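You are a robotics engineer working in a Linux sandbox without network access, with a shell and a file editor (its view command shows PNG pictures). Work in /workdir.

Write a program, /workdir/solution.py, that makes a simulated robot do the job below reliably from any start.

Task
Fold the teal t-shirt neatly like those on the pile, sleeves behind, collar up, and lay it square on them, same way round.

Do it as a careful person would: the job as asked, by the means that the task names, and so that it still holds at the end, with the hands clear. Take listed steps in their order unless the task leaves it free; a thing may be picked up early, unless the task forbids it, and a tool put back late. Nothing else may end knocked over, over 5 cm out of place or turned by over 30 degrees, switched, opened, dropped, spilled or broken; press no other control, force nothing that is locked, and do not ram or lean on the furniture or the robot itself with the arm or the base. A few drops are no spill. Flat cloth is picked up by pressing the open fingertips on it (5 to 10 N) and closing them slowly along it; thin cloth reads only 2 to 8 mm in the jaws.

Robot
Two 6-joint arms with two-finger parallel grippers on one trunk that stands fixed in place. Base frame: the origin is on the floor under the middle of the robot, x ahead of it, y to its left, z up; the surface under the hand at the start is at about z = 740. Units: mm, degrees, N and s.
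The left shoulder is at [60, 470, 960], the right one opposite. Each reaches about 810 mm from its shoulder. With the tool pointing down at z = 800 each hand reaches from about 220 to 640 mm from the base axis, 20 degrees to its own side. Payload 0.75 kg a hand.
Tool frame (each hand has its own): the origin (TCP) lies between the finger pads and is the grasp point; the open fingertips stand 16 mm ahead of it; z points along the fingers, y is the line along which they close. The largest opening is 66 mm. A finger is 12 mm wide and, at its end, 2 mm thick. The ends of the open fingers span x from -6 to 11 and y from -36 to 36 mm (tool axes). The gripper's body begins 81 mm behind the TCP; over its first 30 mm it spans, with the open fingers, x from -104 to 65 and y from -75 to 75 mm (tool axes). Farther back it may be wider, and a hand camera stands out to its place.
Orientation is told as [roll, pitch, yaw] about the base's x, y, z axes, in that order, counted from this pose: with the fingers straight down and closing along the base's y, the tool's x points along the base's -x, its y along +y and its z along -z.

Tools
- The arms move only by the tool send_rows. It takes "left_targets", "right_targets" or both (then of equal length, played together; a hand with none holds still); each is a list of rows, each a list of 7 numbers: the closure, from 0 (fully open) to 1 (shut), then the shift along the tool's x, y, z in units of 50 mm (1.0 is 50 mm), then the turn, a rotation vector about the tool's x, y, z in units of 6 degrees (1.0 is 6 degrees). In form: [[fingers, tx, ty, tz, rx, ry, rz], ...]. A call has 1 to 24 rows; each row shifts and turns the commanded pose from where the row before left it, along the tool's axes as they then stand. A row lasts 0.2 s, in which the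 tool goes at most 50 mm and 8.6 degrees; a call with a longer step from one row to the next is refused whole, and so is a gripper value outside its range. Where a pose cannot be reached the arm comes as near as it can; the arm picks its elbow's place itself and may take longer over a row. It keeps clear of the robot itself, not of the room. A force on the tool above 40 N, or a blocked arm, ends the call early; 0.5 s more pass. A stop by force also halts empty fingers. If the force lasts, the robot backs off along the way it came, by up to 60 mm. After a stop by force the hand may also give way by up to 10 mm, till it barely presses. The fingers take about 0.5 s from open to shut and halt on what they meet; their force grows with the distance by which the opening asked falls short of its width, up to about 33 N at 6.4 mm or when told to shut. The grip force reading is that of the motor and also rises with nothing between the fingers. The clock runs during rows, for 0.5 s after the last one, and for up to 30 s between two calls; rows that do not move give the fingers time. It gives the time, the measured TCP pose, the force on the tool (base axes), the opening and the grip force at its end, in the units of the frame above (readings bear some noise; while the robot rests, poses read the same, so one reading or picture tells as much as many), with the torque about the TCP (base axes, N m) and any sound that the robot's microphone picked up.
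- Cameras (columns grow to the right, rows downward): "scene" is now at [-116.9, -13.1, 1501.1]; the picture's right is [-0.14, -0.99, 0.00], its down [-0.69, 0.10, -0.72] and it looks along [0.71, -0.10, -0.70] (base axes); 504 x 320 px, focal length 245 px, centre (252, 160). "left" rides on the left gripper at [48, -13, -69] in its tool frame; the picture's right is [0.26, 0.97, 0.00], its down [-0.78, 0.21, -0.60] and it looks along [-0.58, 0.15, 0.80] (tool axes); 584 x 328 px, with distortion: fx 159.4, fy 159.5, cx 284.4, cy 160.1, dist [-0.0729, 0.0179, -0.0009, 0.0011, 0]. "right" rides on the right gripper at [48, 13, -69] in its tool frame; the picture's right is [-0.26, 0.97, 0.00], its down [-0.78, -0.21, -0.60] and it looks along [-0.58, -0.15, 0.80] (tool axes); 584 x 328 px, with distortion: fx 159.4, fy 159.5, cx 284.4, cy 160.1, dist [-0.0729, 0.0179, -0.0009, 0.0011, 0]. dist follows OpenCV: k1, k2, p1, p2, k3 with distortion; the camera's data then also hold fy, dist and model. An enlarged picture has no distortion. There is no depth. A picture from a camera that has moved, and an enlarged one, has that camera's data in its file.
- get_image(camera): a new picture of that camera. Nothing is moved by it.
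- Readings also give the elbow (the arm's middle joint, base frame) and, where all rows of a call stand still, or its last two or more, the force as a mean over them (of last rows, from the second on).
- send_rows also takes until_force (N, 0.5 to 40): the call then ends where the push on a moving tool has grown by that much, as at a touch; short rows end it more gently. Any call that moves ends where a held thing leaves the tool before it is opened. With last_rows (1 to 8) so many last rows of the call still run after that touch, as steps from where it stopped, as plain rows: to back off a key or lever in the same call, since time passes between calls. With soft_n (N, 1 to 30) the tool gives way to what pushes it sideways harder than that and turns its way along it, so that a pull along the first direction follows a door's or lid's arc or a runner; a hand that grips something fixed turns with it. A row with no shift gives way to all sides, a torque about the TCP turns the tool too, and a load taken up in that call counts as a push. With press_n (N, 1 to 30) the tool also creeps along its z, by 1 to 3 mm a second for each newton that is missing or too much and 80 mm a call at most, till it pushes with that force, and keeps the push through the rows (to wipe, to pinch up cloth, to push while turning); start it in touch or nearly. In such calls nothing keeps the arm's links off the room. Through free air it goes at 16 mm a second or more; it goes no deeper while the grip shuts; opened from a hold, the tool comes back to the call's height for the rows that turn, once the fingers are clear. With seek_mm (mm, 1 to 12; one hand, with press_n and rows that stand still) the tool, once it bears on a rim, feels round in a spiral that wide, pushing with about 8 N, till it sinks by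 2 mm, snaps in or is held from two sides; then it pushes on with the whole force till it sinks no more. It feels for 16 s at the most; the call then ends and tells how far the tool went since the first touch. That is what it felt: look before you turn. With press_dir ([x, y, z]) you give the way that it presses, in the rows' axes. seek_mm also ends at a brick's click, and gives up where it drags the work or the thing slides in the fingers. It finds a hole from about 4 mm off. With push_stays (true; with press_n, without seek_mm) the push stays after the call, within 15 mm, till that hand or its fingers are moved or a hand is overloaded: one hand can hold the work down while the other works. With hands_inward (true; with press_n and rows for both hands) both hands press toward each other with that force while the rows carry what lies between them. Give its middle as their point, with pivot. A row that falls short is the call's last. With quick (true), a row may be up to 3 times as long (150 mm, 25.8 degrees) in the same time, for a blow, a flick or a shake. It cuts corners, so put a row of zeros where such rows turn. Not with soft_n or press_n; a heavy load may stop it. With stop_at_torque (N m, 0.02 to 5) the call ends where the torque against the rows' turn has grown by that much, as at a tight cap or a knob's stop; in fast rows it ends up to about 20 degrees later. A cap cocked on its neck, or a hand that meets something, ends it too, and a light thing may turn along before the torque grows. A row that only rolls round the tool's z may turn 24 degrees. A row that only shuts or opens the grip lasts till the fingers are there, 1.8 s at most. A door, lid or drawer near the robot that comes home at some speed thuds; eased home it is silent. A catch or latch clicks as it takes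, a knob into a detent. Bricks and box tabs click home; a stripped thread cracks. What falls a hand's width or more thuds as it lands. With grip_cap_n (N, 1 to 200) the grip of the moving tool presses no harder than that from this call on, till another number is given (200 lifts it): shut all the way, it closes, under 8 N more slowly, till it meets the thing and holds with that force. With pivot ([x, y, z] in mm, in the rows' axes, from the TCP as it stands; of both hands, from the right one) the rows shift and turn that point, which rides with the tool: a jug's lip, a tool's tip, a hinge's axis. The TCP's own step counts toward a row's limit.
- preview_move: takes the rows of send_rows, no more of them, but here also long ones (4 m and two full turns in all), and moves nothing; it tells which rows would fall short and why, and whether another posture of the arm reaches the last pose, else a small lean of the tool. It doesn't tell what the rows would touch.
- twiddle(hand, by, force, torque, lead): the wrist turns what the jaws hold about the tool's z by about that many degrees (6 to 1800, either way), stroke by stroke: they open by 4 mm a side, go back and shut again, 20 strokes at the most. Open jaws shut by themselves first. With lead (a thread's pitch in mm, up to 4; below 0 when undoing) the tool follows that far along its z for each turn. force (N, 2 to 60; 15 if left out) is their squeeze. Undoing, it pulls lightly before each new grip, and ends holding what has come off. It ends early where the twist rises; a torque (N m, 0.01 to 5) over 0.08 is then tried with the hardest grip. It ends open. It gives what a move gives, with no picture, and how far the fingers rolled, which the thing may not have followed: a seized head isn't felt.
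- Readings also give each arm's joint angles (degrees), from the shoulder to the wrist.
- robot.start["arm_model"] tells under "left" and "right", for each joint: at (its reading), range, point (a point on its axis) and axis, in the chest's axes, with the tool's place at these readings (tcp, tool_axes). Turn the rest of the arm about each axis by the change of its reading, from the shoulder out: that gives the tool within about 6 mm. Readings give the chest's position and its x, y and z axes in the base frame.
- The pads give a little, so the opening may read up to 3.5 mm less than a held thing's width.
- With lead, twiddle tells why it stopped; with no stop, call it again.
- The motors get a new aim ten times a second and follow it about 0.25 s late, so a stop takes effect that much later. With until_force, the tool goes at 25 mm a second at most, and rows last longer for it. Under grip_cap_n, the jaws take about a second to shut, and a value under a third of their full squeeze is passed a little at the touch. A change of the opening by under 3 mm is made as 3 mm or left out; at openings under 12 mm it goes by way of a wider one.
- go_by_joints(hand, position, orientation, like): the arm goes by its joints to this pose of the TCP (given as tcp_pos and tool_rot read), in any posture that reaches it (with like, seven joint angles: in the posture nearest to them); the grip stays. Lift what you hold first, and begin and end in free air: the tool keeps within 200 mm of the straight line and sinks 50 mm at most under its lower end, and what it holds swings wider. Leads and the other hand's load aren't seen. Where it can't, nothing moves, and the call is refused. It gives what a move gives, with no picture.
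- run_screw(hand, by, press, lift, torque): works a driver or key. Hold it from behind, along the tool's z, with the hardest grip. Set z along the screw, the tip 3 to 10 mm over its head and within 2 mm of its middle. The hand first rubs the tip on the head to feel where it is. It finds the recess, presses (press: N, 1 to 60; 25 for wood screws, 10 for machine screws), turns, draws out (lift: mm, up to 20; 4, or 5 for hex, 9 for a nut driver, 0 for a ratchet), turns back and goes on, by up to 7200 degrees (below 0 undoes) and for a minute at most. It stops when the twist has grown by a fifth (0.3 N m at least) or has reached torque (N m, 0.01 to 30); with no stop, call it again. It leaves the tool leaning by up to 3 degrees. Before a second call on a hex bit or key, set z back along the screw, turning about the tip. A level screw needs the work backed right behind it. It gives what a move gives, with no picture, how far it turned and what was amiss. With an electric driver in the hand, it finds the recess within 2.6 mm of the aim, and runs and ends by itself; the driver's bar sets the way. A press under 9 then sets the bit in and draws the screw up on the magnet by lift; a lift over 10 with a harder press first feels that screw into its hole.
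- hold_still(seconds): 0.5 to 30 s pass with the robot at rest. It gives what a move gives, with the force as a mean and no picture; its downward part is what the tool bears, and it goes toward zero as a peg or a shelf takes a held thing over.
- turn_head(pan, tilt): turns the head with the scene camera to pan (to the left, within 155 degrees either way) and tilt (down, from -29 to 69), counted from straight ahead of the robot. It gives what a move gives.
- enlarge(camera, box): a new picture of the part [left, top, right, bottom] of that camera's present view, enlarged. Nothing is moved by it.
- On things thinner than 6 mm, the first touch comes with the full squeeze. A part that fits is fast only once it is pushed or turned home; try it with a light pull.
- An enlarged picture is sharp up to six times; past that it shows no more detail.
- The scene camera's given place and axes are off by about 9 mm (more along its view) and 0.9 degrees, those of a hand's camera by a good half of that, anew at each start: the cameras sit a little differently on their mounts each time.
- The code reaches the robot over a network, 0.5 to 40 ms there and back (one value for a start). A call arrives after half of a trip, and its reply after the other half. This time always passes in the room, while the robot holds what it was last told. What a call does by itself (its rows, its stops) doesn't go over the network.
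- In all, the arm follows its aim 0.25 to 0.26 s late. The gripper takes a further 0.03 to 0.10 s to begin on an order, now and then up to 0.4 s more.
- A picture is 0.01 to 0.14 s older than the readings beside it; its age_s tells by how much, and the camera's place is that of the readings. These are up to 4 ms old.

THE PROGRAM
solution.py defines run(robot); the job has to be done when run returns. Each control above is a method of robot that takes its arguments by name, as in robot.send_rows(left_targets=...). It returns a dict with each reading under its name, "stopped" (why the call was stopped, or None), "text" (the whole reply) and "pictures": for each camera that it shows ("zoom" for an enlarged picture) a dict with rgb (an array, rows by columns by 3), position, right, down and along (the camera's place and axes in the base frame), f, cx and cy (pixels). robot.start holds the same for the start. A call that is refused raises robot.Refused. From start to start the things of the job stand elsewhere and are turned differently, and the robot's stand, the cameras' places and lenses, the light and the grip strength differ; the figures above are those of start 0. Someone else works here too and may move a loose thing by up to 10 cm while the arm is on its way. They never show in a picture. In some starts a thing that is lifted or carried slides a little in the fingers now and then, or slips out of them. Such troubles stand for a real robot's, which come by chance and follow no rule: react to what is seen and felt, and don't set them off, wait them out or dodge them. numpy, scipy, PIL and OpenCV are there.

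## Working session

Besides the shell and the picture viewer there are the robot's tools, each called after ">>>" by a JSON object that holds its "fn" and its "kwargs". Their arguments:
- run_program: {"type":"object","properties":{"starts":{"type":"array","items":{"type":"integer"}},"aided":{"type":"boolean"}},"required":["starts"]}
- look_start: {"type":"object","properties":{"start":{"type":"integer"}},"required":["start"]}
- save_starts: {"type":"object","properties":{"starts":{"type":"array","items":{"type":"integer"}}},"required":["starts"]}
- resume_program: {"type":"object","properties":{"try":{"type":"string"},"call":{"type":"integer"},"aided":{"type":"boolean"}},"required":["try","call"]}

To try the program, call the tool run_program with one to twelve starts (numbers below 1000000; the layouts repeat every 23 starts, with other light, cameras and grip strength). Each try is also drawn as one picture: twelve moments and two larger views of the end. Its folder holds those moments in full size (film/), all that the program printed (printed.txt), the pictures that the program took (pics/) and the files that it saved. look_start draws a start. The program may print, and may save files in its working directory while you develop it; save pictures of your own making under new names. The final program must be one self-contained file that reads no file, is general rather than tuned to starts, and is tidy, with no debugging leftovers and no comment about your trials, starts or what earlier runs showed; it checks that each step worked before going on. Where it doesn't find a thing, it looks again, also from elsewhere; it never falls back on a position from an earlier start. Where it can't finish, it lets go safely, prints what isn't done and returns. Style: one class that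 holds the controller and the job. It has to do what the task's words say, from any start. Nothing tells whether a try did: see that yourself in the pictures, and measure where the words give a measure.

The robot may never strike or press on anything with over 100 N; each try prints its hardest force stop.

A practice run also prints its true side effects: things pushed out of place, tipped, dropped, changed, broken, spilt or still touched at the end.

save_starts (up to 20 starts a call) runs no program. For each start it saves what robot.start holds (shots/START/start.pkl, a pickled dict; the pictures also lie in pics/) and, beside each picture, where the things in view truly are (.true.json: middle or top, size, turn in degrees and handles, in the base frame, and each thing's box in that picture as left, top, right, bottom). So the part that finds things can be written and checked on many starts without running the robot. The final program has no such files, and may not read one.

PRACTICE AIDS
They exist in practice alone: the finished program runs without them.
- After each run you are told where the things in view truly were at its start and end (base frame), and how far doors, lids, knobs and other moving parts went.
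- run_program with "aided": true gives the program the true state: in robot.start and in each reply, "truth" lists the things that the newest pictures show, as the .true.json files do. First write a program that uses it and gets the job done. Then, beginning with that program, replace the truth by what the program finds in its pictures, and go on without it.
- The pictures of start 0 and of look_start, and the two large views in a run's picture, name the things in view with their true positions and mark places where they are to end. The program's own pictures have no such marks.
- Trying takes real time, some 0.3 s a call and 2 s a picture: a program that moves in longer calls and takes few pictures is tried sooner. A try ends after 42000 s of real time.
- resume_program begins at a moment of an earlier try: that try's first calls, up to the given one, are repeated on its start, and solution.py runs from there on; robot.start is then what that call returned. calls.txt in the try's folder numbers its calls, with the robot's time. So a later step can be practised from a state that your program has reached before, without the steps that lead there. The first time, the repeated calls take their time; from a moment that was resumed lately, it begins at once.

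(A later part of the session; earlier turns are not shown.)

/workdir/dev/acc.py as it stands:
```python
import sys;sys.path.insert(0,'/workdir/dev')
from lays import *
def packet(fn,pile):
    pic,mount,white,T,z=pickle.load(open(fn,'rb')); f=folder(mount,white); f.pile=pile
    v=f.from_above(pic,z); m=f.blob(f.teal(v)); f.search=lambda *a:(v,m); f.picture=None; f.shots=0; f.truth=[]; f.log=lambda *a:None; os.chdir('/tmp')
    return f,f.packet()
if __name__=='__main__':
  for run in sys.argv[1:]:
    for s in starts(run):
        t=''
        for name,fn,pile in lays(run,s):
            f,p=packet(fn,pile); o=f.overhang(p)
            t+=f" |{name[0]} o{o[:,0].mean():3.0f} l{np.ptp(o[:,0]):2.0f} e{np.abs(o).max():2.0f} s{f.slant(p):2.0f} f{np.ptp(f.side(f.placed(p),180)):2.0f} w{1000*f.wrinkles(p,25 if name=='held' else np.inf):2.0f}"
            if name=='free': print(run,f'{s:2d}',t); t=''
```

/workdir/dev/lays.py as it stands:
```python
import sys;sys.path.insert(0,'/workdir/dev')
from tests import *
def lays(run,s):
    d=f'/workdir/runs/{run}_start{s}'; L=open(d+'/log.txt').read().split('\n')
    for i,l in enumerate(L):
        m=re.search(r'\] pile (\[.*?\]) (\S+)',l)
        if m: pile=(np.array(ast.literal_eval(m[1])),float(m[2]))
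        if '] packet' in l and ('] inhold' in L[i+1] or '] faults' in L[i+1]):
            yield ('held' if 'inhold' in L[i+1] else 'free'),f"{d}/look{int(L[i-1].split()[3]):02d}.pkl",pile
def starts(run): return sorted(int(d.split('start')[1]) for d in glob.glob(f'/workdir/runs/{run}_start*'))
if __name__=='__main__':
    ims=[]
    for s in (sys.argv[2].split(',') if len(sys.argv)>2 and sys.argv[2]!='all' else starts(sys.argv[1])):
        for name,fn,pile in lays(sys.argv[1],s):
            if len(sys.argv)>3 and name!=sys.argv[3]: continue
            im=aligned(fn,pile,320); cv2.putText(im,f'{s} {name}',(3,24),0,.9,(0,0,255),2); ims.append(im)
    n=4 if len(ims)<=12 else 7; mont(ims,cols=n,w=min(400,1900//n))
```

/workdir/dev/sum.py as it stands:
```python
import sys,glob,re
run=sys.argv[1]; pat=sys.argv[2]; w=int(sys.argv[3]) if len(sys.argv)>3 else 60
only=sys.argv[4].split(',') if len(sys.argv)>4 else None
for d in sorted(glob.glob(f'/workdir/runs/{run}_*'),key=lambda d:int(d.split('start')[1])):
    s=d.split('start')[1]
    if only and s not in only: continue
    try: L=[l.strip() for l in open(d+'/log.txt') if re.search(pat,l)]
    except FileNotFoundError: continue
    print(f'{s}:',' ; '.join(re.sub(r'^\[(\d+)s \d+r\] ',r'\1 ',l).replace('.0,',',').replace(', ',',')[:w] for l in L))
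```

```bash
cd /workdir && cat dev/src/d_pile.py
```

```text
    # ---------------------------------------------------------------- the pile

    def find_pile(self):
        """Looks where the pile lies. A view in which it is partly hidden doesn't count."""
        view, pile = self.search('the pile', lambda view: (self.colourfulness(view) > .35) & ~self.teal(view) & (view.max(-1) > .2),
                                 TABLE + PILE_HEIGHT - 9)
        tint = view / (view.sum(-1, keepdims=True) + 1e-3)
        alike = np.linalg.norm(tint - np.median(tint[pile], 0), axis=-1) < .12
        top = self.blob(alike & pile)
        middle, azimuth, size = self.rectangle(self.points(top))
        printed = self.points(top & ~alike)
        if len(printed) and (printed.mean(0) - middle) @ self.way(azimuth) > 0:
            azimuth = self.wrap(azimuth + 180)
        if self.pile is None or np.abs(size + 9 - PILE_SIZE).max() < 16:
            self.pile = middle + 5 * self.way(azimuth), azimuth
        self.log('pile', self.pile[0], self.pile[1], size, self.true('red'), self.true('blue'))  #DEV

    def on_pile(self, places):
        """Places as lengths along and across the pile, from its middle."""
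        return (places - self.pile[0]) @ self.frame(self.pile[1]).T

    def ground(self, place):
        """The place with the height of what the shirt lies on there."""
        return np.append(place, TABLE + PILE_HEIGHT * np.all(np.abs(self.on_pile(place)) < PILE_SIZE / 2 + 15))

    def lane(self, half=145.):
        """The y at which a shirt that is held twice this wide stays clear of the pile."""
        return max(60., self.pile[0][1] + np.abs(self.frame(self.pile[1])[:, 1]) @ PILE_SIZE / 2 + 32 + max(half, 145))

    def can_push(self, contacts, headings, shirt):
        """Whether the right hand has reach and room at each place, and at the one behind it where it would come down."""
        places = np.array([contacts, contacts - STAND_OFF * self.way(headings).T])
        reach = np.linalg.norm(places - SHOULDER['right'][:2], axis=-1)
        room = places[..., 0] - 50 * np.cos(np.radians(headings)).clip(0) > NEAREST + 10
        free = shirt is None or self.beyond(shirt, places.reshape(-1, 2)).reshape(2, -1) > 45
        return room & free & (reach < 640) & (reach > 190) & self.holds(self.table, places)

    def plan_push(self, cost, shirt, for_good):
        """The arc, pushed from one of the pile's sides, that lowers the cost most: contacts, headings, and the pile after it.

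        Unless the pile is moved for good, the arc must be one that can be pushed the other way too.
        """
        middle, azimuth = self.pile
        best = cost(middle[None], np.array([azimuth]))[0] - 4, None
        for quarter, drift, bend in itertools.product(range(4), np.linspace(-.15, .15, 7), np.linspace(-.24, .24, 25)):
            depth, half = PILE_SIZE[::-1] / 2 if quarter % 2 else PILE_SIZE / 2
            turning, drifting = -PILE_GYRATION ** 2 * np.radians(bend), -depth * drift
            if abs(turning + drifting) > half - 45:
                continue
            turns = azimuth + bend * np.arange(10., 280., 5.)
            headings = turns + 90 * quarter
            ahead, left = self.way(headings).T, self.way(headings + 90).T
            middles = middle + np.cumsum(ahead + drift * left, 0) * 5 + 5 * (ahead[0] + drift * left[0])
            contacts = middles - (depth + 7) * ahead + np.clip(turning + drifting, 60 - half, half - 60) * left
            opposite = middles + (depth + 7) * ahead + np.clip(turning - drifting, 60 - half, half - 60) * left
            pushing, starting = self.can_push(contacts, headings, shirt)
            allowed = np.logical_and.accumulate(pushing) & starting[0] & (for_good | self.can_push(opposite, headings + 180, None).all(0))
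            costs = np.where(allowed, cost(middles, turns) + 20 * abs(drift) + 20 * abs(bend) + 6 * (quarter == 2), np.inf)
            last = int(np.argmin(costs))
            if costs[last] < best[0]:
                best = costs[last], (contacts[:last + 1], headings[:last + 1], (middles[last], turns[last]))
        return best[1]

    def push(self, contacts, headings):
        """Slides the right hand's spread fingertips lightly along the table against the pile's side.

        Both tips have to stay on the table, or they push the upper shirts off the lowest; it stops if they rise.
        """
        hand, halfway = 'right', len(contacts) // 2
        backward = abs(self.wrap(headings[halfway] - self.azimuth(contacts[halfway] - SHOULDER[hand][:2]))) > 90

        def level_jaws(place, heading):
            leans = np.arange(26 if backward else 20, -40, -1)
            axes = self.tilt(heading, leans[:, None]) @ self.tool(heading + 180 * backward)
            return place, axes[np.argmin(100 * (self.strain(hand, place, axes[..., 2]) + 2).clip(0) - leans)]

        self.touch_down({hand: level_jaws(np.append(contacts[0] - STAND_OFF * self.way(headings[0]), TABLE), headings[0])}, JAWS, 2)
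        floor = self.measured(hand)[0][2]
        stops = list(zip(contacts + 5 * self.way(headings).T, headings))[::-4][::-1]
        for stage in [stops[:1]] + [stops[first:first + 2] for first in range(1, len(stops), 2)] + [stops[-1:]]:
            level = self.aim[hand][0][2] = self.measured(hand)[0][2]
            if level > floor + 7:
                break
            lag = np.clip(self.aim[hand][0] - self.measured(hand)[0], -15, 15)
            self.move(*[{hand: level_jaws([*place, min(level, floor + 3)] + lag, heading)} for place, heading in stage],
                      step=10.5, press_n=1, press_dir=(-self.aim[hand][1][2]).tolist())
            self.say('pushing')  #DEV
        self.say('pushed')  #DEV
        self.move({hand: self.pose(hand, self.aim[hand][0] + [*(-35 * self.way(stage[0][1])), 15], self.aim[hand][1])})
        self.park([hand])

    def move_pile(self, cost, enough, find, shirt, for_good):
        """Pushes the pile, keeping off the shirt, until it lies well enough; returns the number of pushes."""
        for pushes in range(6):
            plan = None if enough(*self.pile) else self.plan_push(cost, shirt, for_good)
            if plan is None:
                return pushes
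            self.home = self.home or self.pile
            contacts, headings, self.pile = plan
            self.log('push', contacts[0], contacts[-1], headings[0], headings[-1], *self.pile)  #DEV
            self.push(contacts, headings)
            find()
        return 6

    def out_of_reach(self, middles, azimuths):
        """By how much a pile lies too far off for folding a shirt onto it with both hands."""
        def at(along, across):
            return middles + along * self.way(azimuths).T + across * self.way(azimuths + 90).T

        return np.max([np.linalg.norm(at(-90, -113) - SHOULDER['left'][:2], axis=-1) - 790,
                       np.linalg.norm(at(72, 78) - SHOULDER['right'][:2], axis=-1) - 705,
                       self.near - at(-90, 78)[..., 0], 3 * (np.abs(self.wrap(azimuths + 25)) - 35)], 0)

    def displacement(self, middles, azimuths):
        middle, azimuth = self.home or self.pile
        return np.hypot(np.linalg.norm(middles - middle, axis=-1), 1.6 * self.wrap(azimuths - azimuth))

    def fetch_pile(self, shirt):
        """Pushes the pile up beside the shirt, where both hands reach all of it, best with its collar ahead. True if it was pushed."""
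        rim = np.array([(along, across) for along in (-1, -.5, 0, .5, 1) for across in (-1, 1)]) * PILE_SIZE / 2

        def cost(middles, azimuths):
            rims = middles + rim[:, :1, None] * self.way(azimuths).T + rim[:, 1:, None] * self.way(azimuths + 90).T
            room = self.beyond(shirt, rims.reshape(-1, 2)).reshape(len(rim), -1).min(0)
            return (np.maximum(0, self.out_of_reach(middles, azimuths) + 20) + 2 * np.maximum(0, 20 - room)
                    + .5 * np.maximum(0, -12 - self.wrap(azimuths)) + .1 * self.displacement(middles, azimuths))

        self.find_pile()
        pushes = self.move_pile(cost, lambda *pile: self.out_of_reach(*pile) < -4, self.find_pile, shirt, for_good=False)
        if self.out_of_reach(*self.pile) > 25:
            raise RuntimeError('the pile cannot be brought within reach of both hands')
        return pushes > 0

    def return_pile(self, find, shirt=None):
        """Pushes the pile back to where it lay, which also leaves room for spreading the shirt. True if it was pushed."""
        return self.move_pile(self.displacement, lambda *pile: self.displacement(*pile) < 28, find, shirt, for_good=True) > 0
```

```bash
cd /workdir && ls runs 2>/dev/null | tail -15; ls; diff -r dev/src_043 dev/src; python3 dev/acc.py 044; python3 dev/sum.py 043 'push ' 200; python3 dev/sum.py 041 'push ' 200;  python3 dev/sum.py 039 'push ' 200
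```

```text
043_start85
043_start87
043_start88
044_start100
044_start102
044_start104
044_start105
044_start112
044_start120
044_start123
044_start128
044_start92
044_start96
044_start97
044_start98
__pycache__
dev
pics
runs
shots
solution.py
start0
diff -r dev/src_043/d_pile.py dev/src/d_pile.py
119c119
<         """Pushes the pile up beside the shirt, where both hands reach all of it. True if it was pushed."""
---
>         """Pushes the pile up beside the shirt, where both hands reach all of it, best with its collar ahead. True if it was pushed."""
126c126
<                     + .1 * self.displacement(middles, azimuths))
---
>                     + .5 * np.maximum(0, -12 - self.wrap(azimuths)) + .1 * self.displacement(middles, azimuths))
diff -r dev/src_043/g_job.py dev/src/g_job.py
185c185
<         trim = SimpleNamespace(half=np.linalg.norm(left - right) / 2 + 10, twist=0, shift=np.array([along, 0]), rise=2)
---
>         trim = SimpleNamespace(half=np.linalg.norm(left - right) / 2 + 10, twist=0, shift=np.array([along, 0]), rise=0)
199,201c199,202
<             overhang, slant, flap = self.overhang(packet), self.slant(packet), np.ptp(self.side(self.placed(packet), 180))
<             self.log('inhold', overhang, 'flap', flap, self.wrinkles(packet, 25) * 1000, 'slant', slant)  #DEV
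<             if max(np.abs(overhang).max() / 20, np.ptp(overhang[:, 0]) / 22, abs(slant) / 7.5, flap / 13.5,
---
>             overhang, slant = self.overhang(packet), self.slant(packet)
>             flap, shoulder = (np.ptp(self.side(self.placed(packet), turn)) for turn in (180, 0))
>             self.log('inhold', overhang, 'flap', flap, shoulder, self.wrinkles(packet, 25) * 1000, 'slant', slant)  #DEV
>             if max(np.abs(overhang).max() / 20, np.ptp(overhang[:, 0]) / 22, abs(slant) / 7, flap / 13.5, shoulder / 29,
204,206c205,207
<             off = np.clip(overhang.mean(0) - [7, 0], -20, 20)
<             trim.shift -= [.5, .75] * off
<             trim.rise = np.clip(trim.rise - 1.1 * off[0] + .5 * flap, -20, 26)
---
>             off = np.clip(overhang.mean(0) - [6, 0], -20, 20)
>             trim.shift -= [.35, .75] * off
>             trim.rise = np.clip(trim.rise - .8 * off[0] + .25 * flap, -20, 26)
044 92  |h o -0 l 0 e 8 s 1 f 4 w17 |f o  2 l 4 e 7 s 1 f 4 w18
044 96  |h o -3 l13 e11 s-0 f 0 w16 |f o -3 l10 e 8 s-0 f 0 w16
044 97  |h o  1 l12 e 7 s-1 f 7 w17 |f o -0 l 9 e 9 s-1 f 6 w17
044 98  |h o -1 l 1 e 6 s 4 f 1 w20 |f o  2 l 4 e 6 s 3 f 4 w20
044 100  |h o  7 l 4 e11 s-0 f 0 w17 |f o  7 l 7 e18 s 1 f 0 w20
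044 102  |h o -3 l 2 e11 s-10 f 2 w23 |h o -0 l 3 e13 s 1 f 0 w26 |f o -3 l 7 e 8 s 2 f 0 w23
044 104  |h o 17 l 3 e18 s-6 f 0 w18 |h o  8 l 7 e13 s-4 f 0 w16 |f o  6 l 7 e12 s-4 f 0 w17
044 105  |h o  2 l 7 e 6 s 4 f 4 w22 |f o  6 l 1 e 8 s 4 f 7 w20
044 112  |h o 15 l 2 e16 s-1 f 0 w26 |h o 11 l 2 e12 s 3 f 4 w23 |f o 10 l 1 e11 s 3 f 4 w22
044 120  |h o -3 l20 e13 s 2 f13 w15 |h o -2 l19 e12 s 0 f17 w22 |h o  2 l 1 e 4 s-0 f11 w20 |f o  4 l 5 e 7 s-0 f 9 w18
044 123  |h o  3 l 7 e 6 s 2 f 5 w18 |h o  4 l 1 e 4 s 1 f 2 w17 |h o -1 l10 e 6 s 0 f 0 w18 |f o  5 l 0 e 8 s-0 f 0 w17
044 128  |h o  4 l12 e10 s 2 f 0 w19 |h o  3 l 5 e11 s-1 f 0 w18 |f o  3 l 7 e14 s-1 f 0 w17
69: 111 push [304.9,-448.4] [297.8,-288.6] 89.5 64.3 [373.1,-212.2] -25.7 ; 186 push [396.1,-111.1] [304.1,-254.3] 242.3 271.3 [340.1,-355.0] 1.3
73: 107 push [383.4,-389.0] [408.7,-267.7] 69.2 48.2 [501.6,-214.6] -41.8 ; 172 push [534.4,-122.1] [445.2,-207.9] 230.3 251.3 [449.1,-316.4] -18.7
74: 108 push [325.7,-498.1] [334.9,-287.9] 88.4 58.0 [414.8,-218.1] -32.0 ; 170 push [446.6,-121.3] [316.5,-307.5] 230.0 269.0 [357.9,-409.8] -1.0
75: 105 push [440.5,-482.9] [379.2,-259.2] 107.8 74.2 [436.4,-169.8] -15.8 ; 176 push [419.9,-74.5] [378,-302.6] 257.1 290.7 [442.6,-386.7] 20.7
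77: 108 push [380.3,-464.8] [408.4,-272.5] 78.8 50.8 [492.8,-210.3] -39.2 ; 210 push [528.7,-120.9] [410.7,-275.1] 232.8 260.8 [424.9,-380.2] -9.2
78: 107 push [390.4,-338.2] [372.4,-248.4] 98.1 92.7 [379.1,-146.5] 2.7 ; 166 push [377.7,-54.9] [371.1,-146.3] 271.8 277.2 [390.6,-246.2] 7.2 ; 485 push [393.9,-340.4] [385.4,-245.6] 94.1 92.2 [385.4,-144.1] 2.2 ; 583 push [388,-57.7] [371.6,-144.8] 272.0 278.8 [388.3,-244.9] 8.8
79: 126 push [634.5,-362.1] [492.6,-352.8] 166.5 138.9 [423.7,-247.0] -41.1 ; 184 push [317.2,-187.6] [412.1,-279.7] -33.5 -21.0 [528.3,-316.0] -21.0 ; 203 push [524.6,-438.0] [549,-409.1] 65.3 72.5 [535.5,-298.4] -17.5
81: 112 push [293.2,-350.3] [261.9,-254.7] 98.6 79.4 [326,-163.5] -10.6 ; 188 push [318.1,-56.3] [267.3,-157.5] 249.3 270.9 [319.7,-258.3] 0.9
82: 107 push [384.5,-429.1] [420.9,-283.7] 64.2 40.8 [511.1,-232.8] -49.2 ; 174 push [563.3,-148.3] [438.8,-245.1] 219.2 247.8 [444,-356.9] -22.2
85: 106 push [394.5,-421.7] [307.2,-261.6] 117.3 88.5 [344.5,-161.0] -1.5 ; 176 push [309.4,-58.9] [309,-247.6] 270.6 297.8 [383.5,-323.1] 27.8
87: 106 push [412.3,-351.0] [388.8,-247.0] 97.5 85.5 [419.7,-147.6] -4.5 ; 167 push [420.2,-47.1] [384,-158.8] 260.6 277.4 [422.8,-256.1] 7.4
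88: 110 push [449.3,-314.5] [406.7,-226.8] 106.6 89.0 [450.7,-126.1] -1.0 ; 172 push [420.1,-39.4] [400.1,-128.7] 272.2 288.7 [463.8,-214.3] 18.7
47: 108 push [289.9,-355.2] [302.1,-296.0] 75.6 73.2 [338.9,-201.1] -16.8 ; 171 push [363.7,-103.9] [346.1,-171.6] 255.4 255.4 [320.5,-269.8] -14.6
48: 
49: 110 push [405.5,-370.4] [347.8,-252.0] 110.7 90.0 [382.4,-150.5] -0.0 ; 178 push [342.3,-64.3] [331.1,-193.5] 271.0 293.0 [406.2,-271.9] 23.0
50: 106 push [385.3,-387.9] [409.9,-266.5] 69.6 48.6 [502.4,-212.8] -41.4 ; 168 push [538.4,-121.3] [453.5,-206.7] 231.4 250.3 [451.9,-313.9] -19.7
51: 108 push [325.8,-504.0] [332.1,-288.2] 89.7 58.5 [411.4,-217.8] -31.5 ; 216 push [430,-120.7] [318.1,-311.7] 235.2 270.3 [357.9,-413.0] 0.3 ; 508 push [316.1,-507.9] [318.6,-292.4] 90.8 56.6 [403.4,-226.7] -33.4 ; 616 push [427.3,-127.8] [305.5,-314.4] 229.7 270.4 [358,-415.6] 0.4
52: 109 push [424.4,-478.0] [368.3,-263.7] 106.9 66.2 [447.9,-187.9] -23.8 ; 223 push [462.9,-88.4] [364,-294.3] 238.9 283.3 [436.8,-381.4] 13.3
53: 
54: 108 push [381.6,-461.0] [406.4,-273.8] 79.1 51.9 [489.5,-209.9] -38.1 ; 172 push [520.3,-112.7] [401,-272.3] 230.6 262.1 [425.9,-378.3] -7.9
55: 113 push [383.8,-337.1] [366.3,-251.3] 97.2 90.4 [381,-149.7] 0.4 ; 200 push [373.6,-60.7] [364.2,-142.7] 270.8 277.2 [387.5,-242.0] 7.2
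56: 127 push [636.1,-361.7] [488.3,-350.5] 166.5 137.7 [421.6,-243.3] -42.3 ; 186 push [315.9,-189.5] [409.5,-292.1] -33.1 -15.6 [529.2,-315.4] -15.6 ; 205 push [548.3,-434.6] [556.9,-408.4] 74.9 78.4 [537,-300.7] -11.6
57: 
58: 110 push [295,-349.6] [264.9,-260.2] 98.4 80.4 [327.4,-167.8] -9.6 ; 182 push [307.1,-61.3] [264.7,-159.6] 253.2 273.6 [322,-257.7] 3.6
20: 108 push [615.7,-410.5] [474.7,-375.6] 157.3 130.9 [421.2,-261.2] -49.1 ; 125 push [350,-336.8] [371.8,-303.3] 57.0 57.0 [427.1,-218.2] -33.0 ; 194 push [332.5,-141.8] [454.7,-224.8] -27.5 -33.3 [542.6,-312.2] -33.3 ; 213 push [578,-208.5] [555.3,-237.5] 245.1 248.6 [527.4,-335.6] -21.4
21: 105 push [333.2,-375.8] [287.4,-269.7] 105.7 84.8 [338.9,-172.5] -5.2 ; 171 push [311.5,-74.8] [277.6,-195.5] 263.9 287.9 [348.3,-279.3] 17.9
22: 106 push [423.2,-368.8] [395.3,-243.1] 99.8 89.8 [411,-141.7] -0.2 ; 166 push [378.6,-48.6] [388.9,-180.4] 273.6 281.4 [425,-276.7] 11.4
23: 106 push [306.7,-447.1] [302.6,-291.3] 88.4 66.0 [372,-211.1] -24.0 ; 180 push [392.4,-118.1] [316.3,-254.3] 246.5 268.9 [340.4,-356.3] -1.1
35: 108 push [290,-351.8] [264.7,-267.2] 98.3 81.5 [330,-174.3] -8.5 ; 192 push [300.9,-75.0] [265.9,-162.6] 258.4 276.4 [323,-258.4] 6.4
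36: 105 push [379.1,-426.9] [414.1,-278.8] 64.9 37.4 [511.8,-239.5] -52.6 ; 198 push [566.7,-159.9] [441,-241.8] 217.9 246.7 [443.3,-353.3] -23.3
37: 
38: 109 push [432.7,-381.5] [345.5,-249.1] 119.9 92.9 [378.8,-145.7] 2.9 ; 171 push [345,-45.0] [326.6,-218.4] 266.3 299.9 [417.3,-283.3] 29.9
39: 107 push [394.8,-423.8] [306.9,-264.1] 117.6 88.8 [343.7,-163.3] -1.2 ; 172 push [315.8,-60.3] [307.6,-253.6] 267.9 298.5 [386.5,-326.2] 28.5 ; 193 push [503,-261.8] [492.4,-274.6] 216.0 213.9 [376.6,-320.1] 33.9
40: 110 push [456.6,-412.7] [413.8,-240.2] 102.4 76.8 [466.9,-148.3] -13.2 ; 178 push [459.5,-40.9] [404.1,-226.2] 253.7 284.3 [462.8,-316.0] 14.3
41: 105 push [420.8,-347.0] [398.7,-241.2] 98.3 89.9 [414.2,-139.7] -0.1 ; 178 push [390.5,-34.3] [402.6,-154.0] 276.5 278.9 [422.2,-253.6] 8.9
42: 108 push [461.2,-311.3] [407.7,-233.2] 107.0 89.0 [441.5,-132.2] -1.0 ; 173 push [420,-46.2] [399.8,-132.0] 272.4 289.2 [467.9,-215.8] 19.2
```

```bash
cd /workdir && cat dev/src/a_head.py dev/src/b_move.py
```

```text
"""Folds the teal t-shirt and lays it on the pile of folded shirts.

Lengths are in mm and angles in degrees, in the base frame. A hand's place is that of its
fingertips. Left and right of the shirt are as seen with its front up and its collar far.
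"""
import itertools
import re
from contextlib import suppress
from types import SimpleNamespace
import time  #DEV

import cv2
import numpy as np
from scipy.ndimage import map_coordinates
from scipy.optimize import least_squares
from scipy.spatial.transform import Rotation

HANDS = ('left', 'right')
SIDE = {'left': 1., 'right': -1.}
SHOULDER = {'left': np.array([60., 470., 960.]), 'right': np.array([60., -470., 960.])}
PARK = {'left': np.array([300., 640., 1034.]), 'right': np.array([300., -640., 1034.])}
DOWN = np.diag([-1., 1., -1.])      # tool axes with the fingers straight down
TIP = 16.                           # from the TCP to the fingertips
WRIST = 216.                        # from the wrist to the fingertips
ARM = 606.                          # from the shoulder to the wrist, stretched out
JAWS = 66.
GRIPPER = np.array(list(itertools.product((-104., 65.), (-75., 75.), (-97., -130.))))    # its body, from the fingertips
TABLE = 740.
NEAREST = 232.                      # fingertips stay this far ahead, clear of the robot's deck
HEAD_POSES = ((0., 50.), (-25., 55.), (25., 55.), (0., 62.))
MAP_ORIGIN = np.array([140., -620.])    # views from above: row = x, column = y, 1 mm a pixel
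MAP_SHAPE = (760, 1240)
PILE_HEIGHT = 42.
PILE_SIZE = np.array([229., 189.])
PILE_GYRATION = 105.
STAND_OFF = 38.                     # from where a pushing hand comes down to where it meets the pile
PACKET_LEVEL = TABLE + PILE_HEIGHT + 18     # where the folded shirt is widest when it lies on the pile
PARALLAX = 12.                      # its lowest layers seem to reach this much nearer than they do
BODY = 156.                         # half the width of the shirt's body
FOLD = 90.                          # from the shirt's centre line to each side fold
HEM = -293.                         # along the shirt, from the middle of its print
CREASE = -73.                       # where the hands lift the shirt to halve it
HALVED = -86.                       # where the rounded edge of that fold then lies
COLLAR = 133.
SHOULDER_LINE = ((0, 40, 52, 132, 160), (COLLAR - 13, COLLAR - 8, COLLAR, COLLAR - 33, COLLAR - 42))
# The hands' way over the pile: how far left of its middle and how high. Going right, the hanging shirt is drawn
# over the pile's edge, which smooths it and tucks its right side under; coming back lays its front on top.
LAY = (((215, 205), (120, 140)), ((20, 145),), ((-113, 190), (-113, 140)), ((-60, 124), (15, 56), (32, 42), (76, 22)))
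LIFT = ((45, 150), (75, 300))
STEPS = 30                          # looks and moves for one fold, at most
ATTEMPTS = 3


def run(robot):
    ShirtFolder(robot).run()


class ShirtFolder:
    def __init__(self, robot):
        self.robot = robot
        self.reply = robot.start
        self.aim = {h: self.measured(h) for h in HANDS}
        self.opening = {h: JAWS for h in HANDS}
        self.yaw = {}                   # of each holding hand, from the line between the hands
        self.misses = 0
        self.ends = []                  # where the shirt was last let go, the newer tip first
        self.kinds = []                 # of the holds by which it has been laid out
        self.head = None
        self.overview = None
        self.mount = np.zeros(6)
        self.white = np.ones(3)
        self.table = np.ones(MAP_SHAPE, bool)
        self.near = NEAREST
        self.pile = None                # its middle and the azimuth of its collar
        self.home = None                # the same before it was first pushed
        self.t0 = time.time(); self.truth = []; self.shots = 0  #DEV

    def log(self, *a):  #DEV
        a = [np.round(v, 1).tolist() if isinstance(v, (np.ndarray, np.floating, float)) else v for v in a]  #DEV
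        with open('log.txt', 'a') as f: print(f"[{self.reply['time_s']:.0f}s {time.time() - self.t0:.0f}r]", *a, file=f)  #DEV

    def say(self, tag):  #DEV
        self.log(tag, *[f"| {h[0]} {np.round(self.measured(h)[0]).astype(int).tolist()} err {np.round(self.measured(h)[0] - self.aim[h][0]).astype(int).tolist()} F {np.round(self.reply[h + '_contact_force']).astype(int).tolist()} w {self.reply[h + '_grip_width']} g {self.reply[h + '_gripper_force']:.0f}" for h in HANDS])  #DEV

    def true(self, name):  #DEV
        return next(({k: np.array(v).tolist() for k, v in t.items() if k in ('centre', 'yaw', 'own_corners', 'neck', 'lies_open', 'top_z', 'corners')} for t in self.truth if name in t['name']), None)  #DEV

    # ---------------------------------------------------------------- geometry

    @staticmethod
    def way(azimuth):
        return np.array([np.cos(np.radians(azimuth)), np.sin(np.radians(azimuth))])

    @staticmethod
    def azimuth(vector):
        return float(np.degrees(np.arctan2(vector[1], vector[0])))

    @staticmethod
    def wrap(angle, period=360.):
        return (angle + period / 2) % period - period / 2

    def frame(self, azimuth):
        """Rows: the given direction and the one to its left."""
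        return np.array([self.way(azimuth), self.way(azimuth + 90)])

    def tilt(self, toward, angle):
        """The turn that makes fingers which point down point toward an azimuth."""
        return Rotation.from_rotvec(np.array([*self.way(toward - 90), 0]) * np.radians(angle)).as_matrix()

    def tool(self, yaw, lean=0.):
        """Tool axes for jaws that close level and across the azimuth yaw."""
        return self.tilt(yaw, lean) @ Rotation.from_euler('z', yaw, degrees=True).as_matrix() @ DOWN

    @staticmethod
    def strain(hand, place, fingers):
        """How far the arm is past its limits with the fingers pointing these ways; below 0 it is at ease."""
        wrist = place - WRIST * fingers - SHOULDER[hand]
        level, length = np.linalg.norm(wrist[..., :2], axis=-1), np.linalg.norm(wrist, axis=-1)
        rise, elbow = np.degrees([np.arctan2(wrist[..., 2], level), np.arccos(np.minimum(1, length / ARM))])
        dip = np.degrees(np.arctan2(-fingers[..., 2], (fingers[..., :2] * wrist[..., :2]).sum(-1) / level))
        bend = dip + rise - elbow
        return np.max([length - ARM + 18, 4 * (12.5 - rise - elbow), 2 * (14 - bend), 2 * (bend - 120)], 0)

    def gap(self, poses):
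        """The room between the two grippers' bodies."""
        left, right = (place + GRIPPER @ axes.T for place, axes in (poses[h] for h in HANDS))
        ways = self.way(np.arange(0, 360, 5))
        return ((left[:, :2] @ ways).min(0) - (right[:, :2] @ ways).max(0)).max()

    def pose(self, hand, place, axes):
        """The asked pose, with the tool tilted from or toward the shoulder as far as the arm needs."""
        place, angles = np.array(place, float), np.arange(-45, 88)
        tilts = self.tilt(self.azimuth(place - SHOULDER[hand]), angles[:, None]) @ axes
        strain = np.maximum(self.strain(hand, place, tilts[..., 2]), 1000 * (tilts[:, 2, 2] + .05))
        return place, tilts[np.argmin(100 * strain.clip(0) + np.abs(angles))]

    # ---------------------------------------------------------------- moving

    def measured(self, hand):
        axes = Rotation.from_euler('xyz', self.reply[hand + '_tool_rot'], degrees=True).as_matrix() @ DOWN
        return np.array(self.reply[hand + '_tcp_pos']) + TIP * axes[:, 2], axes

    def move(self, *legs, step=48., rows=1, opening=None, gently=False, **options):
        """Goes through the legs, each a dict of hand: pose. False if the robot stopped early or fell well short."""
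        hands = [h for h in HANDS if any(h in leg for leg in legs)]
        at = {h: (self.aim[h][0] - TIP * self.aim[h][1][:, 2], self.aim[h][1]) for h in hands}
        table = {h: [] for h in hands}
        for leg in legs:
            self.aim.update(leg)
            shift = {h: self.aim[h][0] - TIP * self.aim[h][1][:, 2] - at[h][0] for h in hands}
            turn = {h: Rotation.from_matrix(at[h][1].T @ self.aim[h][1]).as_rotvec() for h in hands}
            count = int(np.ceil(max(rows, *(np.linalg.norm(v) / step for v in shift.values()),
                                    *(np.degrees(np.linalg.norm(v)) / 8.4 / max(1, step / 50) for v in turn.values()))))
            for h, _ in itertools.product(hands, range(count)):
                place, axes = at[h]
                table[h].append(np.r_[axes.T @ shift[h] / 50, np.degrees(turn[h]) / 6] / count)
                at[h] = place + shift[h] / count, axes @ Rotation.from_rotvec(turn[h] / count).as_matrix()
        for h in hands:
            before, self.opening[h] = self.opening[h], self.opening[h] if opening is None else opening
            openings = np.linspace(before if gently else self.opening[h], self.opening[h], len(table[h]) + 1)[1:]
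            table[h] = np.c_[1 - openings / JAWS, table[h]].tolist()
        shortfalls = []
        for first in range(0, len(table[hands[0]]), 24):
            self.reply = self.robot.send_rows(**{h + '_targets': table[h][first:first + 24] for h in hands}, **options)
            shortfalls += map(float, re.findall(r'short by ([\d.]+) mm', self.reply['text']))
            if self.reply['stopped'] or 'out of reach' in self.reply['text']: self.log('STOP', (self.reply['stopped'] or '')[:110], [l[:150] for l in self.reply['text'].split('\n') if 'out of reach' in l])  #DEV
            failed = self.reply['stopped'] or max(shortfalls, default=0) > 12
            if failed:
                break
        if failed or shortfalls:
            self.aim.update({h: self.measured(h) for h in hands})
        return not failed

    def shifted(self, hands, by):
        return {h: (self.aim[h][0] + by, self.aim[h][1]) for h in hands}

    def park(self, hands=HANDS):
        """Lifts the hands and takes them out of the camera's way."""
        raised = {h: self.pose(h, np.maximum(self.aim[h][0], [-np.inf, -np.inf, TABLE + 150]), self.aim[h][1]) for h in hands}
        self.move(raised, {h: (PARK[h], DOWN) for h in hands})
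        for h in hands:
            for _ in range(3):
                try:
                    self.reply = self.robot.go_by_joints(hand=h, position=(PARK[h] + [0, 0, TIP]).tolist(), orientation=[0, 0, 0])
                    self.aim[h] = PARK[h], DOWN
                    break
                except self.robot.Refused:
                    self.move(self.shifted([h], (PARK[h] - self.aim[h][0]) / 3), {h: (PARK[h], DOWN)})

    def touch_down(self, goals, opening, force):
        """Sets the fingertips down at the goals, hand: (place, axes), and presses."""
        poses = {h: self.pose(h, *goal) for h, goal in goals.items()}
        self.move({h: self.pose(h, place + [0, 0, 130], axes) for h, (place, axes) in poses.items()},
                  {h: (place + [0, 0, 40], axes) for h, (place, axes) in poses.items()}, opening=opening)
        lag = {h: np.clip(self.aim[h][0] - self.measured(h)[0], -12, 12) * [1, 1, 0] for h in goals}
        self.move({h: (place + lag[h] + [0, 0, 7 + 14 * np.linalg.norm(axes[:2, 2])], axes) for h, (place, axes) in poses.items()}, rows=3)
        self.say('near')  #DEV
        for _ in range(6):
            heights = {h: self.measured(h)[0][2] for h in goals}
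            self.move(self.shifted(goals, [0, 0, -2.5]), rows=3, press_n=force)
            for h in goals:
                place, axes = self.aim[h]
                self.aim[h] = place + axes[:, 2] * (self.measured(h)[0][2] - 2 - place[2]) / axes[2, 2], axes
            if all(heights[h] - self.measured(h)[0][2] < 4 for h in goals):
                break
        self.say('pressed')  #DEV
```

```bash
cd /workdir && cat dev/src/g_job.py
```

```text
    # ---------------------------------------------------------------- shaking the shirt out

    def last_held(self, place):
        return any(np.linalg.norm(place - end) < 90 for end in self.ends)

    def pairs(self, shirt, flat):
        """Places for both hands to hang the shirt by, the most promising first, each pair with its kind.

        Hung by its hem or by its sleeves a shirt falls smooth. Where neither shows, one end of the last
        hold is paired with a tip that then hung free, which leads from corner to corner.
        """
        def either_way(*places, kind='tips'):
            return [(dict(zip(hands, places)), kind) for hands in (HANDS, HANDS[::-1])]

        def outermost(direction):
            return shirt.points[np.argmax(shirt.points @ direction)]

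        ahead, left = self.frame(flat.azimuth)
        if flat.mean < 9 and flat.end < HEM + 18:
            hem = [flat.origin + flat.end * ahead + SIDE[h] * BODY * (left if shirt.front_up else -left) for h in HANDS]
            yield dict(zip(HANDS, hem)), 'hem'
            yield dict(zip(HANDS[::-1], hem)), 'crossed hem'
        hem = [outermost([-1, SIDE[h]]) for h in HANDS]
        straight = np.abs(self.beyond(shirt, np.linspace(*hem, 12)) + 18).max() < 36
        if straight and abs(np.linalg.norm(hem[0] - hem[1]) - 2 * BODY) < 40 + 40 * shirt.front_up and len(shirt.points) > 68000:
            yield dict(zip(HANDS, hem)), 'hem'
        spread = flat.mean < 9 and flat.end < HEM + 90 or flat.mean < 16 and abs(flat.azimuth) < 25
        if spread and self.kinds[-6:].count('sleeves') < 3:
            yield from either_way(outermost(.3 * ahead + left), outermost(.3 * ahead - left), kind='sleeves')
        tips = self.tips(shirt)
        if self.ends:
            normal = self.way(self.azimuth(self.ends[1] - self.ends[0]) + 90)
            free = tips[np.argsort(-np.abs((tips[:, :2] - self.ends[0]) @ normal) - 3 * tips[:, 2])][:2, :2]
            for end, tip in [*itertools.product(self.ends, free), *itertools.product(self.ends, [np.mean(self.ends, 0) - [150, 0]])]:
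                if not self.last_held(tip):
                    yield from either_way(tip, end)
        tips = tips[tips[:, 2] > 8]
        if len(tips) < 2:
            tips = np.array([[*outermost(self.way(azimuth)), 0] for azimuth in range(0, 360, 15)])
        if len(shirt.points) < 50000:
            yield {h: tips[np.argmax(SIDE[h] * tips[:, 1] - .35 * tips[:, 0] + 2 * tips[:, 2].clip(0, 25)), :2] for h in HANDS}, 'tips'
        apart = np.linalg.norm(tips[:, None, :2] - tips[:, :2], axis=-1) + tips[:, 2] + tips[:, 2:]
        yield from either_way(*tips[list(np.unravel_index(np.argmax(apart), apart.shape)), :2])

    def grasp(self, shirt, pair, kind):
        """Poses for pinching the shirt just inside a pair of places, or None."""
        places = {h: self.ground(self.inset(shirt, place, h)) for h, place in pair.items()}
        across = places['left'] - places['right']
        if across[1] < -60 or np.linalg.norm(across) < 120:
            return None
        return self.stand(places, self.azimuth(across) - 90 * ('hem' in kind), .4)

    def pull(self, shirt, pair):
        """Pulls the one of two places that is worse to get at toward where its hand reaches well."""
        places = dict(zip(HANDS, sorted(pair.values(), key=lambda place: -place[1])))
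        needy = max(HANDS, key=lambda h: np.linalg.norm(places[h] - SHOULDER[h][:2]))
        goal = np.array([400, self.lane() + (160 if needy == 'left' else -90)])
        for place in np.linspace(places[needy], goal, 12):
            hand = min(HANDS, key=lambda h: np.linalg.norm(place - SHOULDER[h][:2]))
            place = self.ground(self.inset(shirt, place, hand))
            poses = self.stand({hand: place}, 0, 0)
            if poses:
                by = goal - place[:2]
                by *= min(1, 130 / np.linalg.norm(by))
                if self.pinch(poses):
                    self.move(*[{hand: self.pose(hand, place + [*share * by, height], poses[hand][1])}
                                for share, height in ((.2, 30), (.5, 35), (.8, 30), (1, 14))], step=30)
                    self.release()
                return

    def hang(self, poses, kind):
        """Pinches the shirt, hangs it up and stretches it. False, with the hands parked, if that fails."""
        if not self.pinch(poses):
            return False
        raised = {'x': 380, 'y': self.lane(), 'z': TABLE + 440, 'azimuth': 90, 'half': self.bar()[4] + 4}
        if self.carry({'x': 400, 'z': TABLE + 220}, raised) and self.stretch(*((130, 149) if 'hem' in kind else (210, 260))):
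            return True
        return self.let_go(False)

    def lay_out(self, away):
        """Draws the hanging shirt out over the table, away from the robot or toward it. True if that went well."""
        half = self.bar()[4] - 3
        drop = float(np.interp(half, [160, 215], [395, 285]))
        y = self.lane(half)
        if away:
            first, last = 200, min(300 + drop, 60 + np.sqrt(705 ** 2 - (y - half + 470) ** 2))
        else:
            first, last = min(700, 60 + np.sqrt(750 ** 2 - (y - half + 470) ** 2)), self.near + 32
        ahead = np.sign(last - first)
        return (self.carry({'x': first, 'y': y, 'z': TABLE + drop + 35, 'half': half})
                and self.carry({'z': TABLE + drop + 5}, {'x': last - 35 * ahead, 'z': TABLE + 30}, {'x': last, 'z': TABLE + 10, 'half': half - 6}))

    def change_hands(self):
        """Sets the held hem down crosswise and hangs the shirt up again with each hand at the other's corner."""
        y = max(-40, self.lane() - 135)
        laid = self.carry({'x': 400, 'y': y + 60, 'z': TABLE + 410, 'azimuth': 0, 'half': self.bar()[4] - 3},
                          {'y': 190, 'z': TABLE + 180 - y}, {'y': y + 30, 'z': TABLE + 30}, {'y': y, 'z': TABLE + 10})
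        pair = {h: self.aim[other][0][:2] for h, other in zip(HANDS, HANDS[::-1])}
        poses = self.let_go(laid) and self.grasp(self.look(), pair, 'hem')
        return poses and self.hang(poses, 'hem')

    def shake_out(self, shirt, flat):
        """Takes the shirt a step nearer to lying smooth, front up and collar far, never by the same hold twice running."""
        for pair, kind in self.pairs(shirt, flat):
            new = kind == 'crossed hem' or not all(map(self.last_held, pair.values()))
            if poses := new and self.grasp(shirt, pair, kind):
                break
        else:
            self.pull(shirt, pair)
            return
        self.log('shake', kind, pair, len(self.ends))  #DEV
        if self.hang(poses, kind) and (kind != 'crossed hem' or self.change_hands()):
            laid = self.lay_out(away='hem' not in kind)
            ends = [self.aim[h][0][:2] for h in pair]
            if self.let_go(laid):
                self.ends = ends
                self.kinds.append(kind)

    def take_off(self):
        """Lifts the shirt off the pile by its chest, where it lies thick, and sets it down on the table."""
        place = self.inset(self.look(PACKET_LEVEL - 8), self.pile[0] + 45 * self.way(self.pile[1]), 'right')
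        poses = self.stand({'right': self.ground(place) + [0, 0, 15]}, self.pile[1], .2)
        if poses and self.pinch(poses, 4):
            self.set_down()

    # ---------------------------------------------------------------- folding

    def crease_grasp(self, shirt, flat):
        """Poses at both ends of the cross crease; None unless the shirt lies smooth, front up and collar far."""
        if not (shirt.front_up and abs(flat.azimuth) < 20 and flat.mean < 5.5 and flat.worst < 22 and flat.end < HEM + 18):
            return None
        ahead, left = self.frame(flat.azimuth)
        below = flat.origin + (CREASE - 30) * ahead         # clear of the sleeves
        places = {h: self.edge(shirt, below, flat.azimuth + 90 * SIDE[h]) + 30 * ahead - (self.depth() + 1) * SIDE[h] * left for h in HANDS}
        return self.stand({h: np.append(place, TABLE) for h, place in places.items()}, flat.azimuth + 90, 1)

    def fold_across(self, poses):
        """Hangs the shirt from its middle and lays it down with the hem half under and the collar to the right."""
        def short(way, height):
            return dict(zip('xy', [max(405, self.near + 155), 193] - way * self.way(80)), z=TABLE + height, azimuth=-10)

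        if self.pinch(poses):
            self.let_go(self.carry({'z': TABLE + 120}, {'x': 420, 'y': 50, 'z': TABLE + 290, 'azimuth': 70})
                        and self.stretch(138, 160)
                        and self.carry({**short(305, 275), 'half': self.bar()[4] - 3})
                        and self.carry(short(305, 215), short(215, 172), short(45, 40), short(0, 12), step=35))

    def side_grasp(self, shirt, halved):
        """Poses at both ends of the left fold line; None unless the shirt lies neatly halved with its collar to the right."""
        if not (shirt.front_up and abs(halved.azimuth + 98) < 22 and halved.mean < 4.5 and halved.worst < 22 and abs(halved.end - HALVED) < 20):
            return None
        ahead, left = self.frame(halved.azimuth)
        line = halved.origin + FOLD * left
        places = {'left': self.edge(shirt, line, halved.azimuth + 180) + (self.depth() - 1) * ahead,
                  'right': line + (COLLAR - 26 - self.depth()) * ahead}
        return self.stand({h: np.append(place, TABLE) for h, place in places.items()}, halved.azimuth, 1.5)

    def sweep(self, stops, trim, step):
        """Carries the shirt across the pile through stops, which are drawn in where an arm doesn't reach them.

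        The trim gives half the bar's length, its twist from the pile, its shift along and across the pile,
        and its rise while the shirt hangs.
        """
        def at(along, across):
            return self.pile[0] + (trim.shift + np.stack(np.broadcast_arrays(along, across), -1)) @ self.frame(self.pile[1])

        def too_far(hand, reach):
            along, across = -SIDE[hand] * trim.half * self.way(trim.twist)
            return np.sum(np.linalg.norm(at(along, line + across) - SHOULDER[hand][:2], axis=1) > reach)

        line = np.arange(-113., 251.)
        ends = min(line[0] + too_far('left', 793), -80), -60, 120, max(line[-1] - too_far('right', 743), 180)
        return self.carry(*[dict(zip('xy', at(0, np.interp(across, (line[0], -60, 120, line[-1]), ends))),
                                 z=TABLE + PILE_HEIGHT + height, azimuth=self.pile[1] + 180 + trim.twist,
                                 half=trim.half, rise=np.interp(height, (30, 135), (0, trim.rise)))
                            for across, height in stops], step=step, steady=(-22, 35))

    def fold_onto_pile(self, poses, halved):
        """Hangs the halved shirt from its left fold line and lays it on the pile with both sides under. True if it did.

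        It is looked at before the hands let go, and lifted and laid anew if it lies badly.
        """
        left, right = (poses[h][0][:2] for h in HANDS)
        along = ((left + right) / 2 - halved.origin) @ self.way(halved.azimuth) - (COLLAR + halved.end) / 2 + 13
        trim = SimpleNamespace(half=np.linalg.norm(left - right) / 2 + 10, twist=0, shift=np.array([along, 0]), rise=0)
        if not self.pinch(poses, 8, 62):
            return False
        held = self.carry({'x': 420, 'z': TABLE + 150}, {'x': 420, 'y': 100, 'z': TABLE + 375, 'azimuth': 90})
        self.aim = {h: (np.append(self.measured(h)[0][:2], place[2]), axes) for h, (place, axes) in self.aim.items()}
        held = held and self.carry({'half': trim.half}, step=15)
        self.log('hanging', np.linalg.norm(left - right) / 2, self.true('teal'))  #DEV
        self.find_pile()
        for approach, tolerance in (((), .85), (LIFT, .95), (LIFT, 1.05), (LIFT, np.inf)):
            self.log('test', 'lay', trim.shift, trim.rise, trim.twist)  #DEV
            held = held and self.sweep([*approach, (250, 295)], trim, 46) and all(self.sweep(stops, trim, 30) for stops in LAY)
            if not held:
                break
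            packet = self.packet()
            overhang, slant = self.overhang(packet), self.slant(packet)
            flap, shoulder = (np.ptp(self.side(self.placed(packet), turn)) for turn in (180, 0))
            self.log('inhold', overhang, 'flap', flap, shoulder, self.wrinkles(packet, 25) * 1000, 'slant', slant)  #DEV
            if max(np.abs(overhang).max() / 20, np.ptp(overhang[:, 0]) / 22, abs(slant) / 7, flap / 13.5, shoulder / 29,
                   self.wrinkles(packet, 25) / .036) < tolerance:
                break
            off = np.clip(overhang.mean(0) - [6, 0], -20, 20)
            trim.shift -= [.35, .75] * off
            trim.rise = np.clip(trim.rise - .8 * off[0] + .25 * flap, -20, 26)
            trim.twist = np.clip(trim.twist - .6 * slant, -3, 6)
        return self.let_go(held)

    def fold(self):
        """Works the shirt from however it lies until it is laid on the pile, looking before each step."""
        for _ in range(STEPS):
            shirt = self.look()
            if self.beyond(shirt, self.pile[0]) < 50:
                self.take_off()
                continue
            halved, flat = self.fit(shirt, HALVED), self.fit(shirt, HEM)
            if poses := self.side_grasp(shirt, halved):
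                if not self.fetch_pile(shirt) and self.fold_onto_pile(poses, halved):
                    return
            elif poses := self.crease_grasp(shirt, flat):
                self.fold_across(poses)
            else:
                self.find_pile()
                if not self.return_pile(self.find_pile, shirt):
                    self.shake_out(shirt, flat)
        raise RuntimeError('the t-shirt could not be folded')

    # ---------------------------------------------------------------- the job

    def finish(self):
        """Checks the laid shirt and pushes the pile back with it. Returns what is wrong with the shirt."""
        packet = self.packet()
        faults = self.faults(packet)
        offset, turn = self.frame(packet.azimuth) @ (self.pile[0] - packet.middle), self.pile[1] - packet.azimuth

        def follow_pile():
            seen = self.packet()
            self.pile = seen.middle + offset @ self.frame(seen.azimuth), seen.azimuth + turn

        self.return_pile(follow_pile)
        return faults

    def job(self):
        """Folds the shirt, again if it comes out badly. Returns what is left wrong."""
        self.park()
        self.calibrate()
        self.find_pile()
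        for _ in range(ATTEMPTS):
            self.fold()
            faults = self.finish()
            if not faults:
                break
        return [f'the t-shirt is on the pile, but {fault}' for fault in faults]

    def run(self):
        try:
            undone = self.job()
        except (RuntimeError, ValueError, self.robot.Refused) as trouble:
            undone = [str(trouble)]
            with suppress(RuntimeError, ValueError, self.robot.Refused):
                self.set_down()
                if self.home:
                    self.return_pile(self.find_pile, self.look())
        if self.home and self.displacement(*self.pile) > 42:
            undone.append('the pile is not back in its place')
        for what in undone:
            print('Not done:', what)
```

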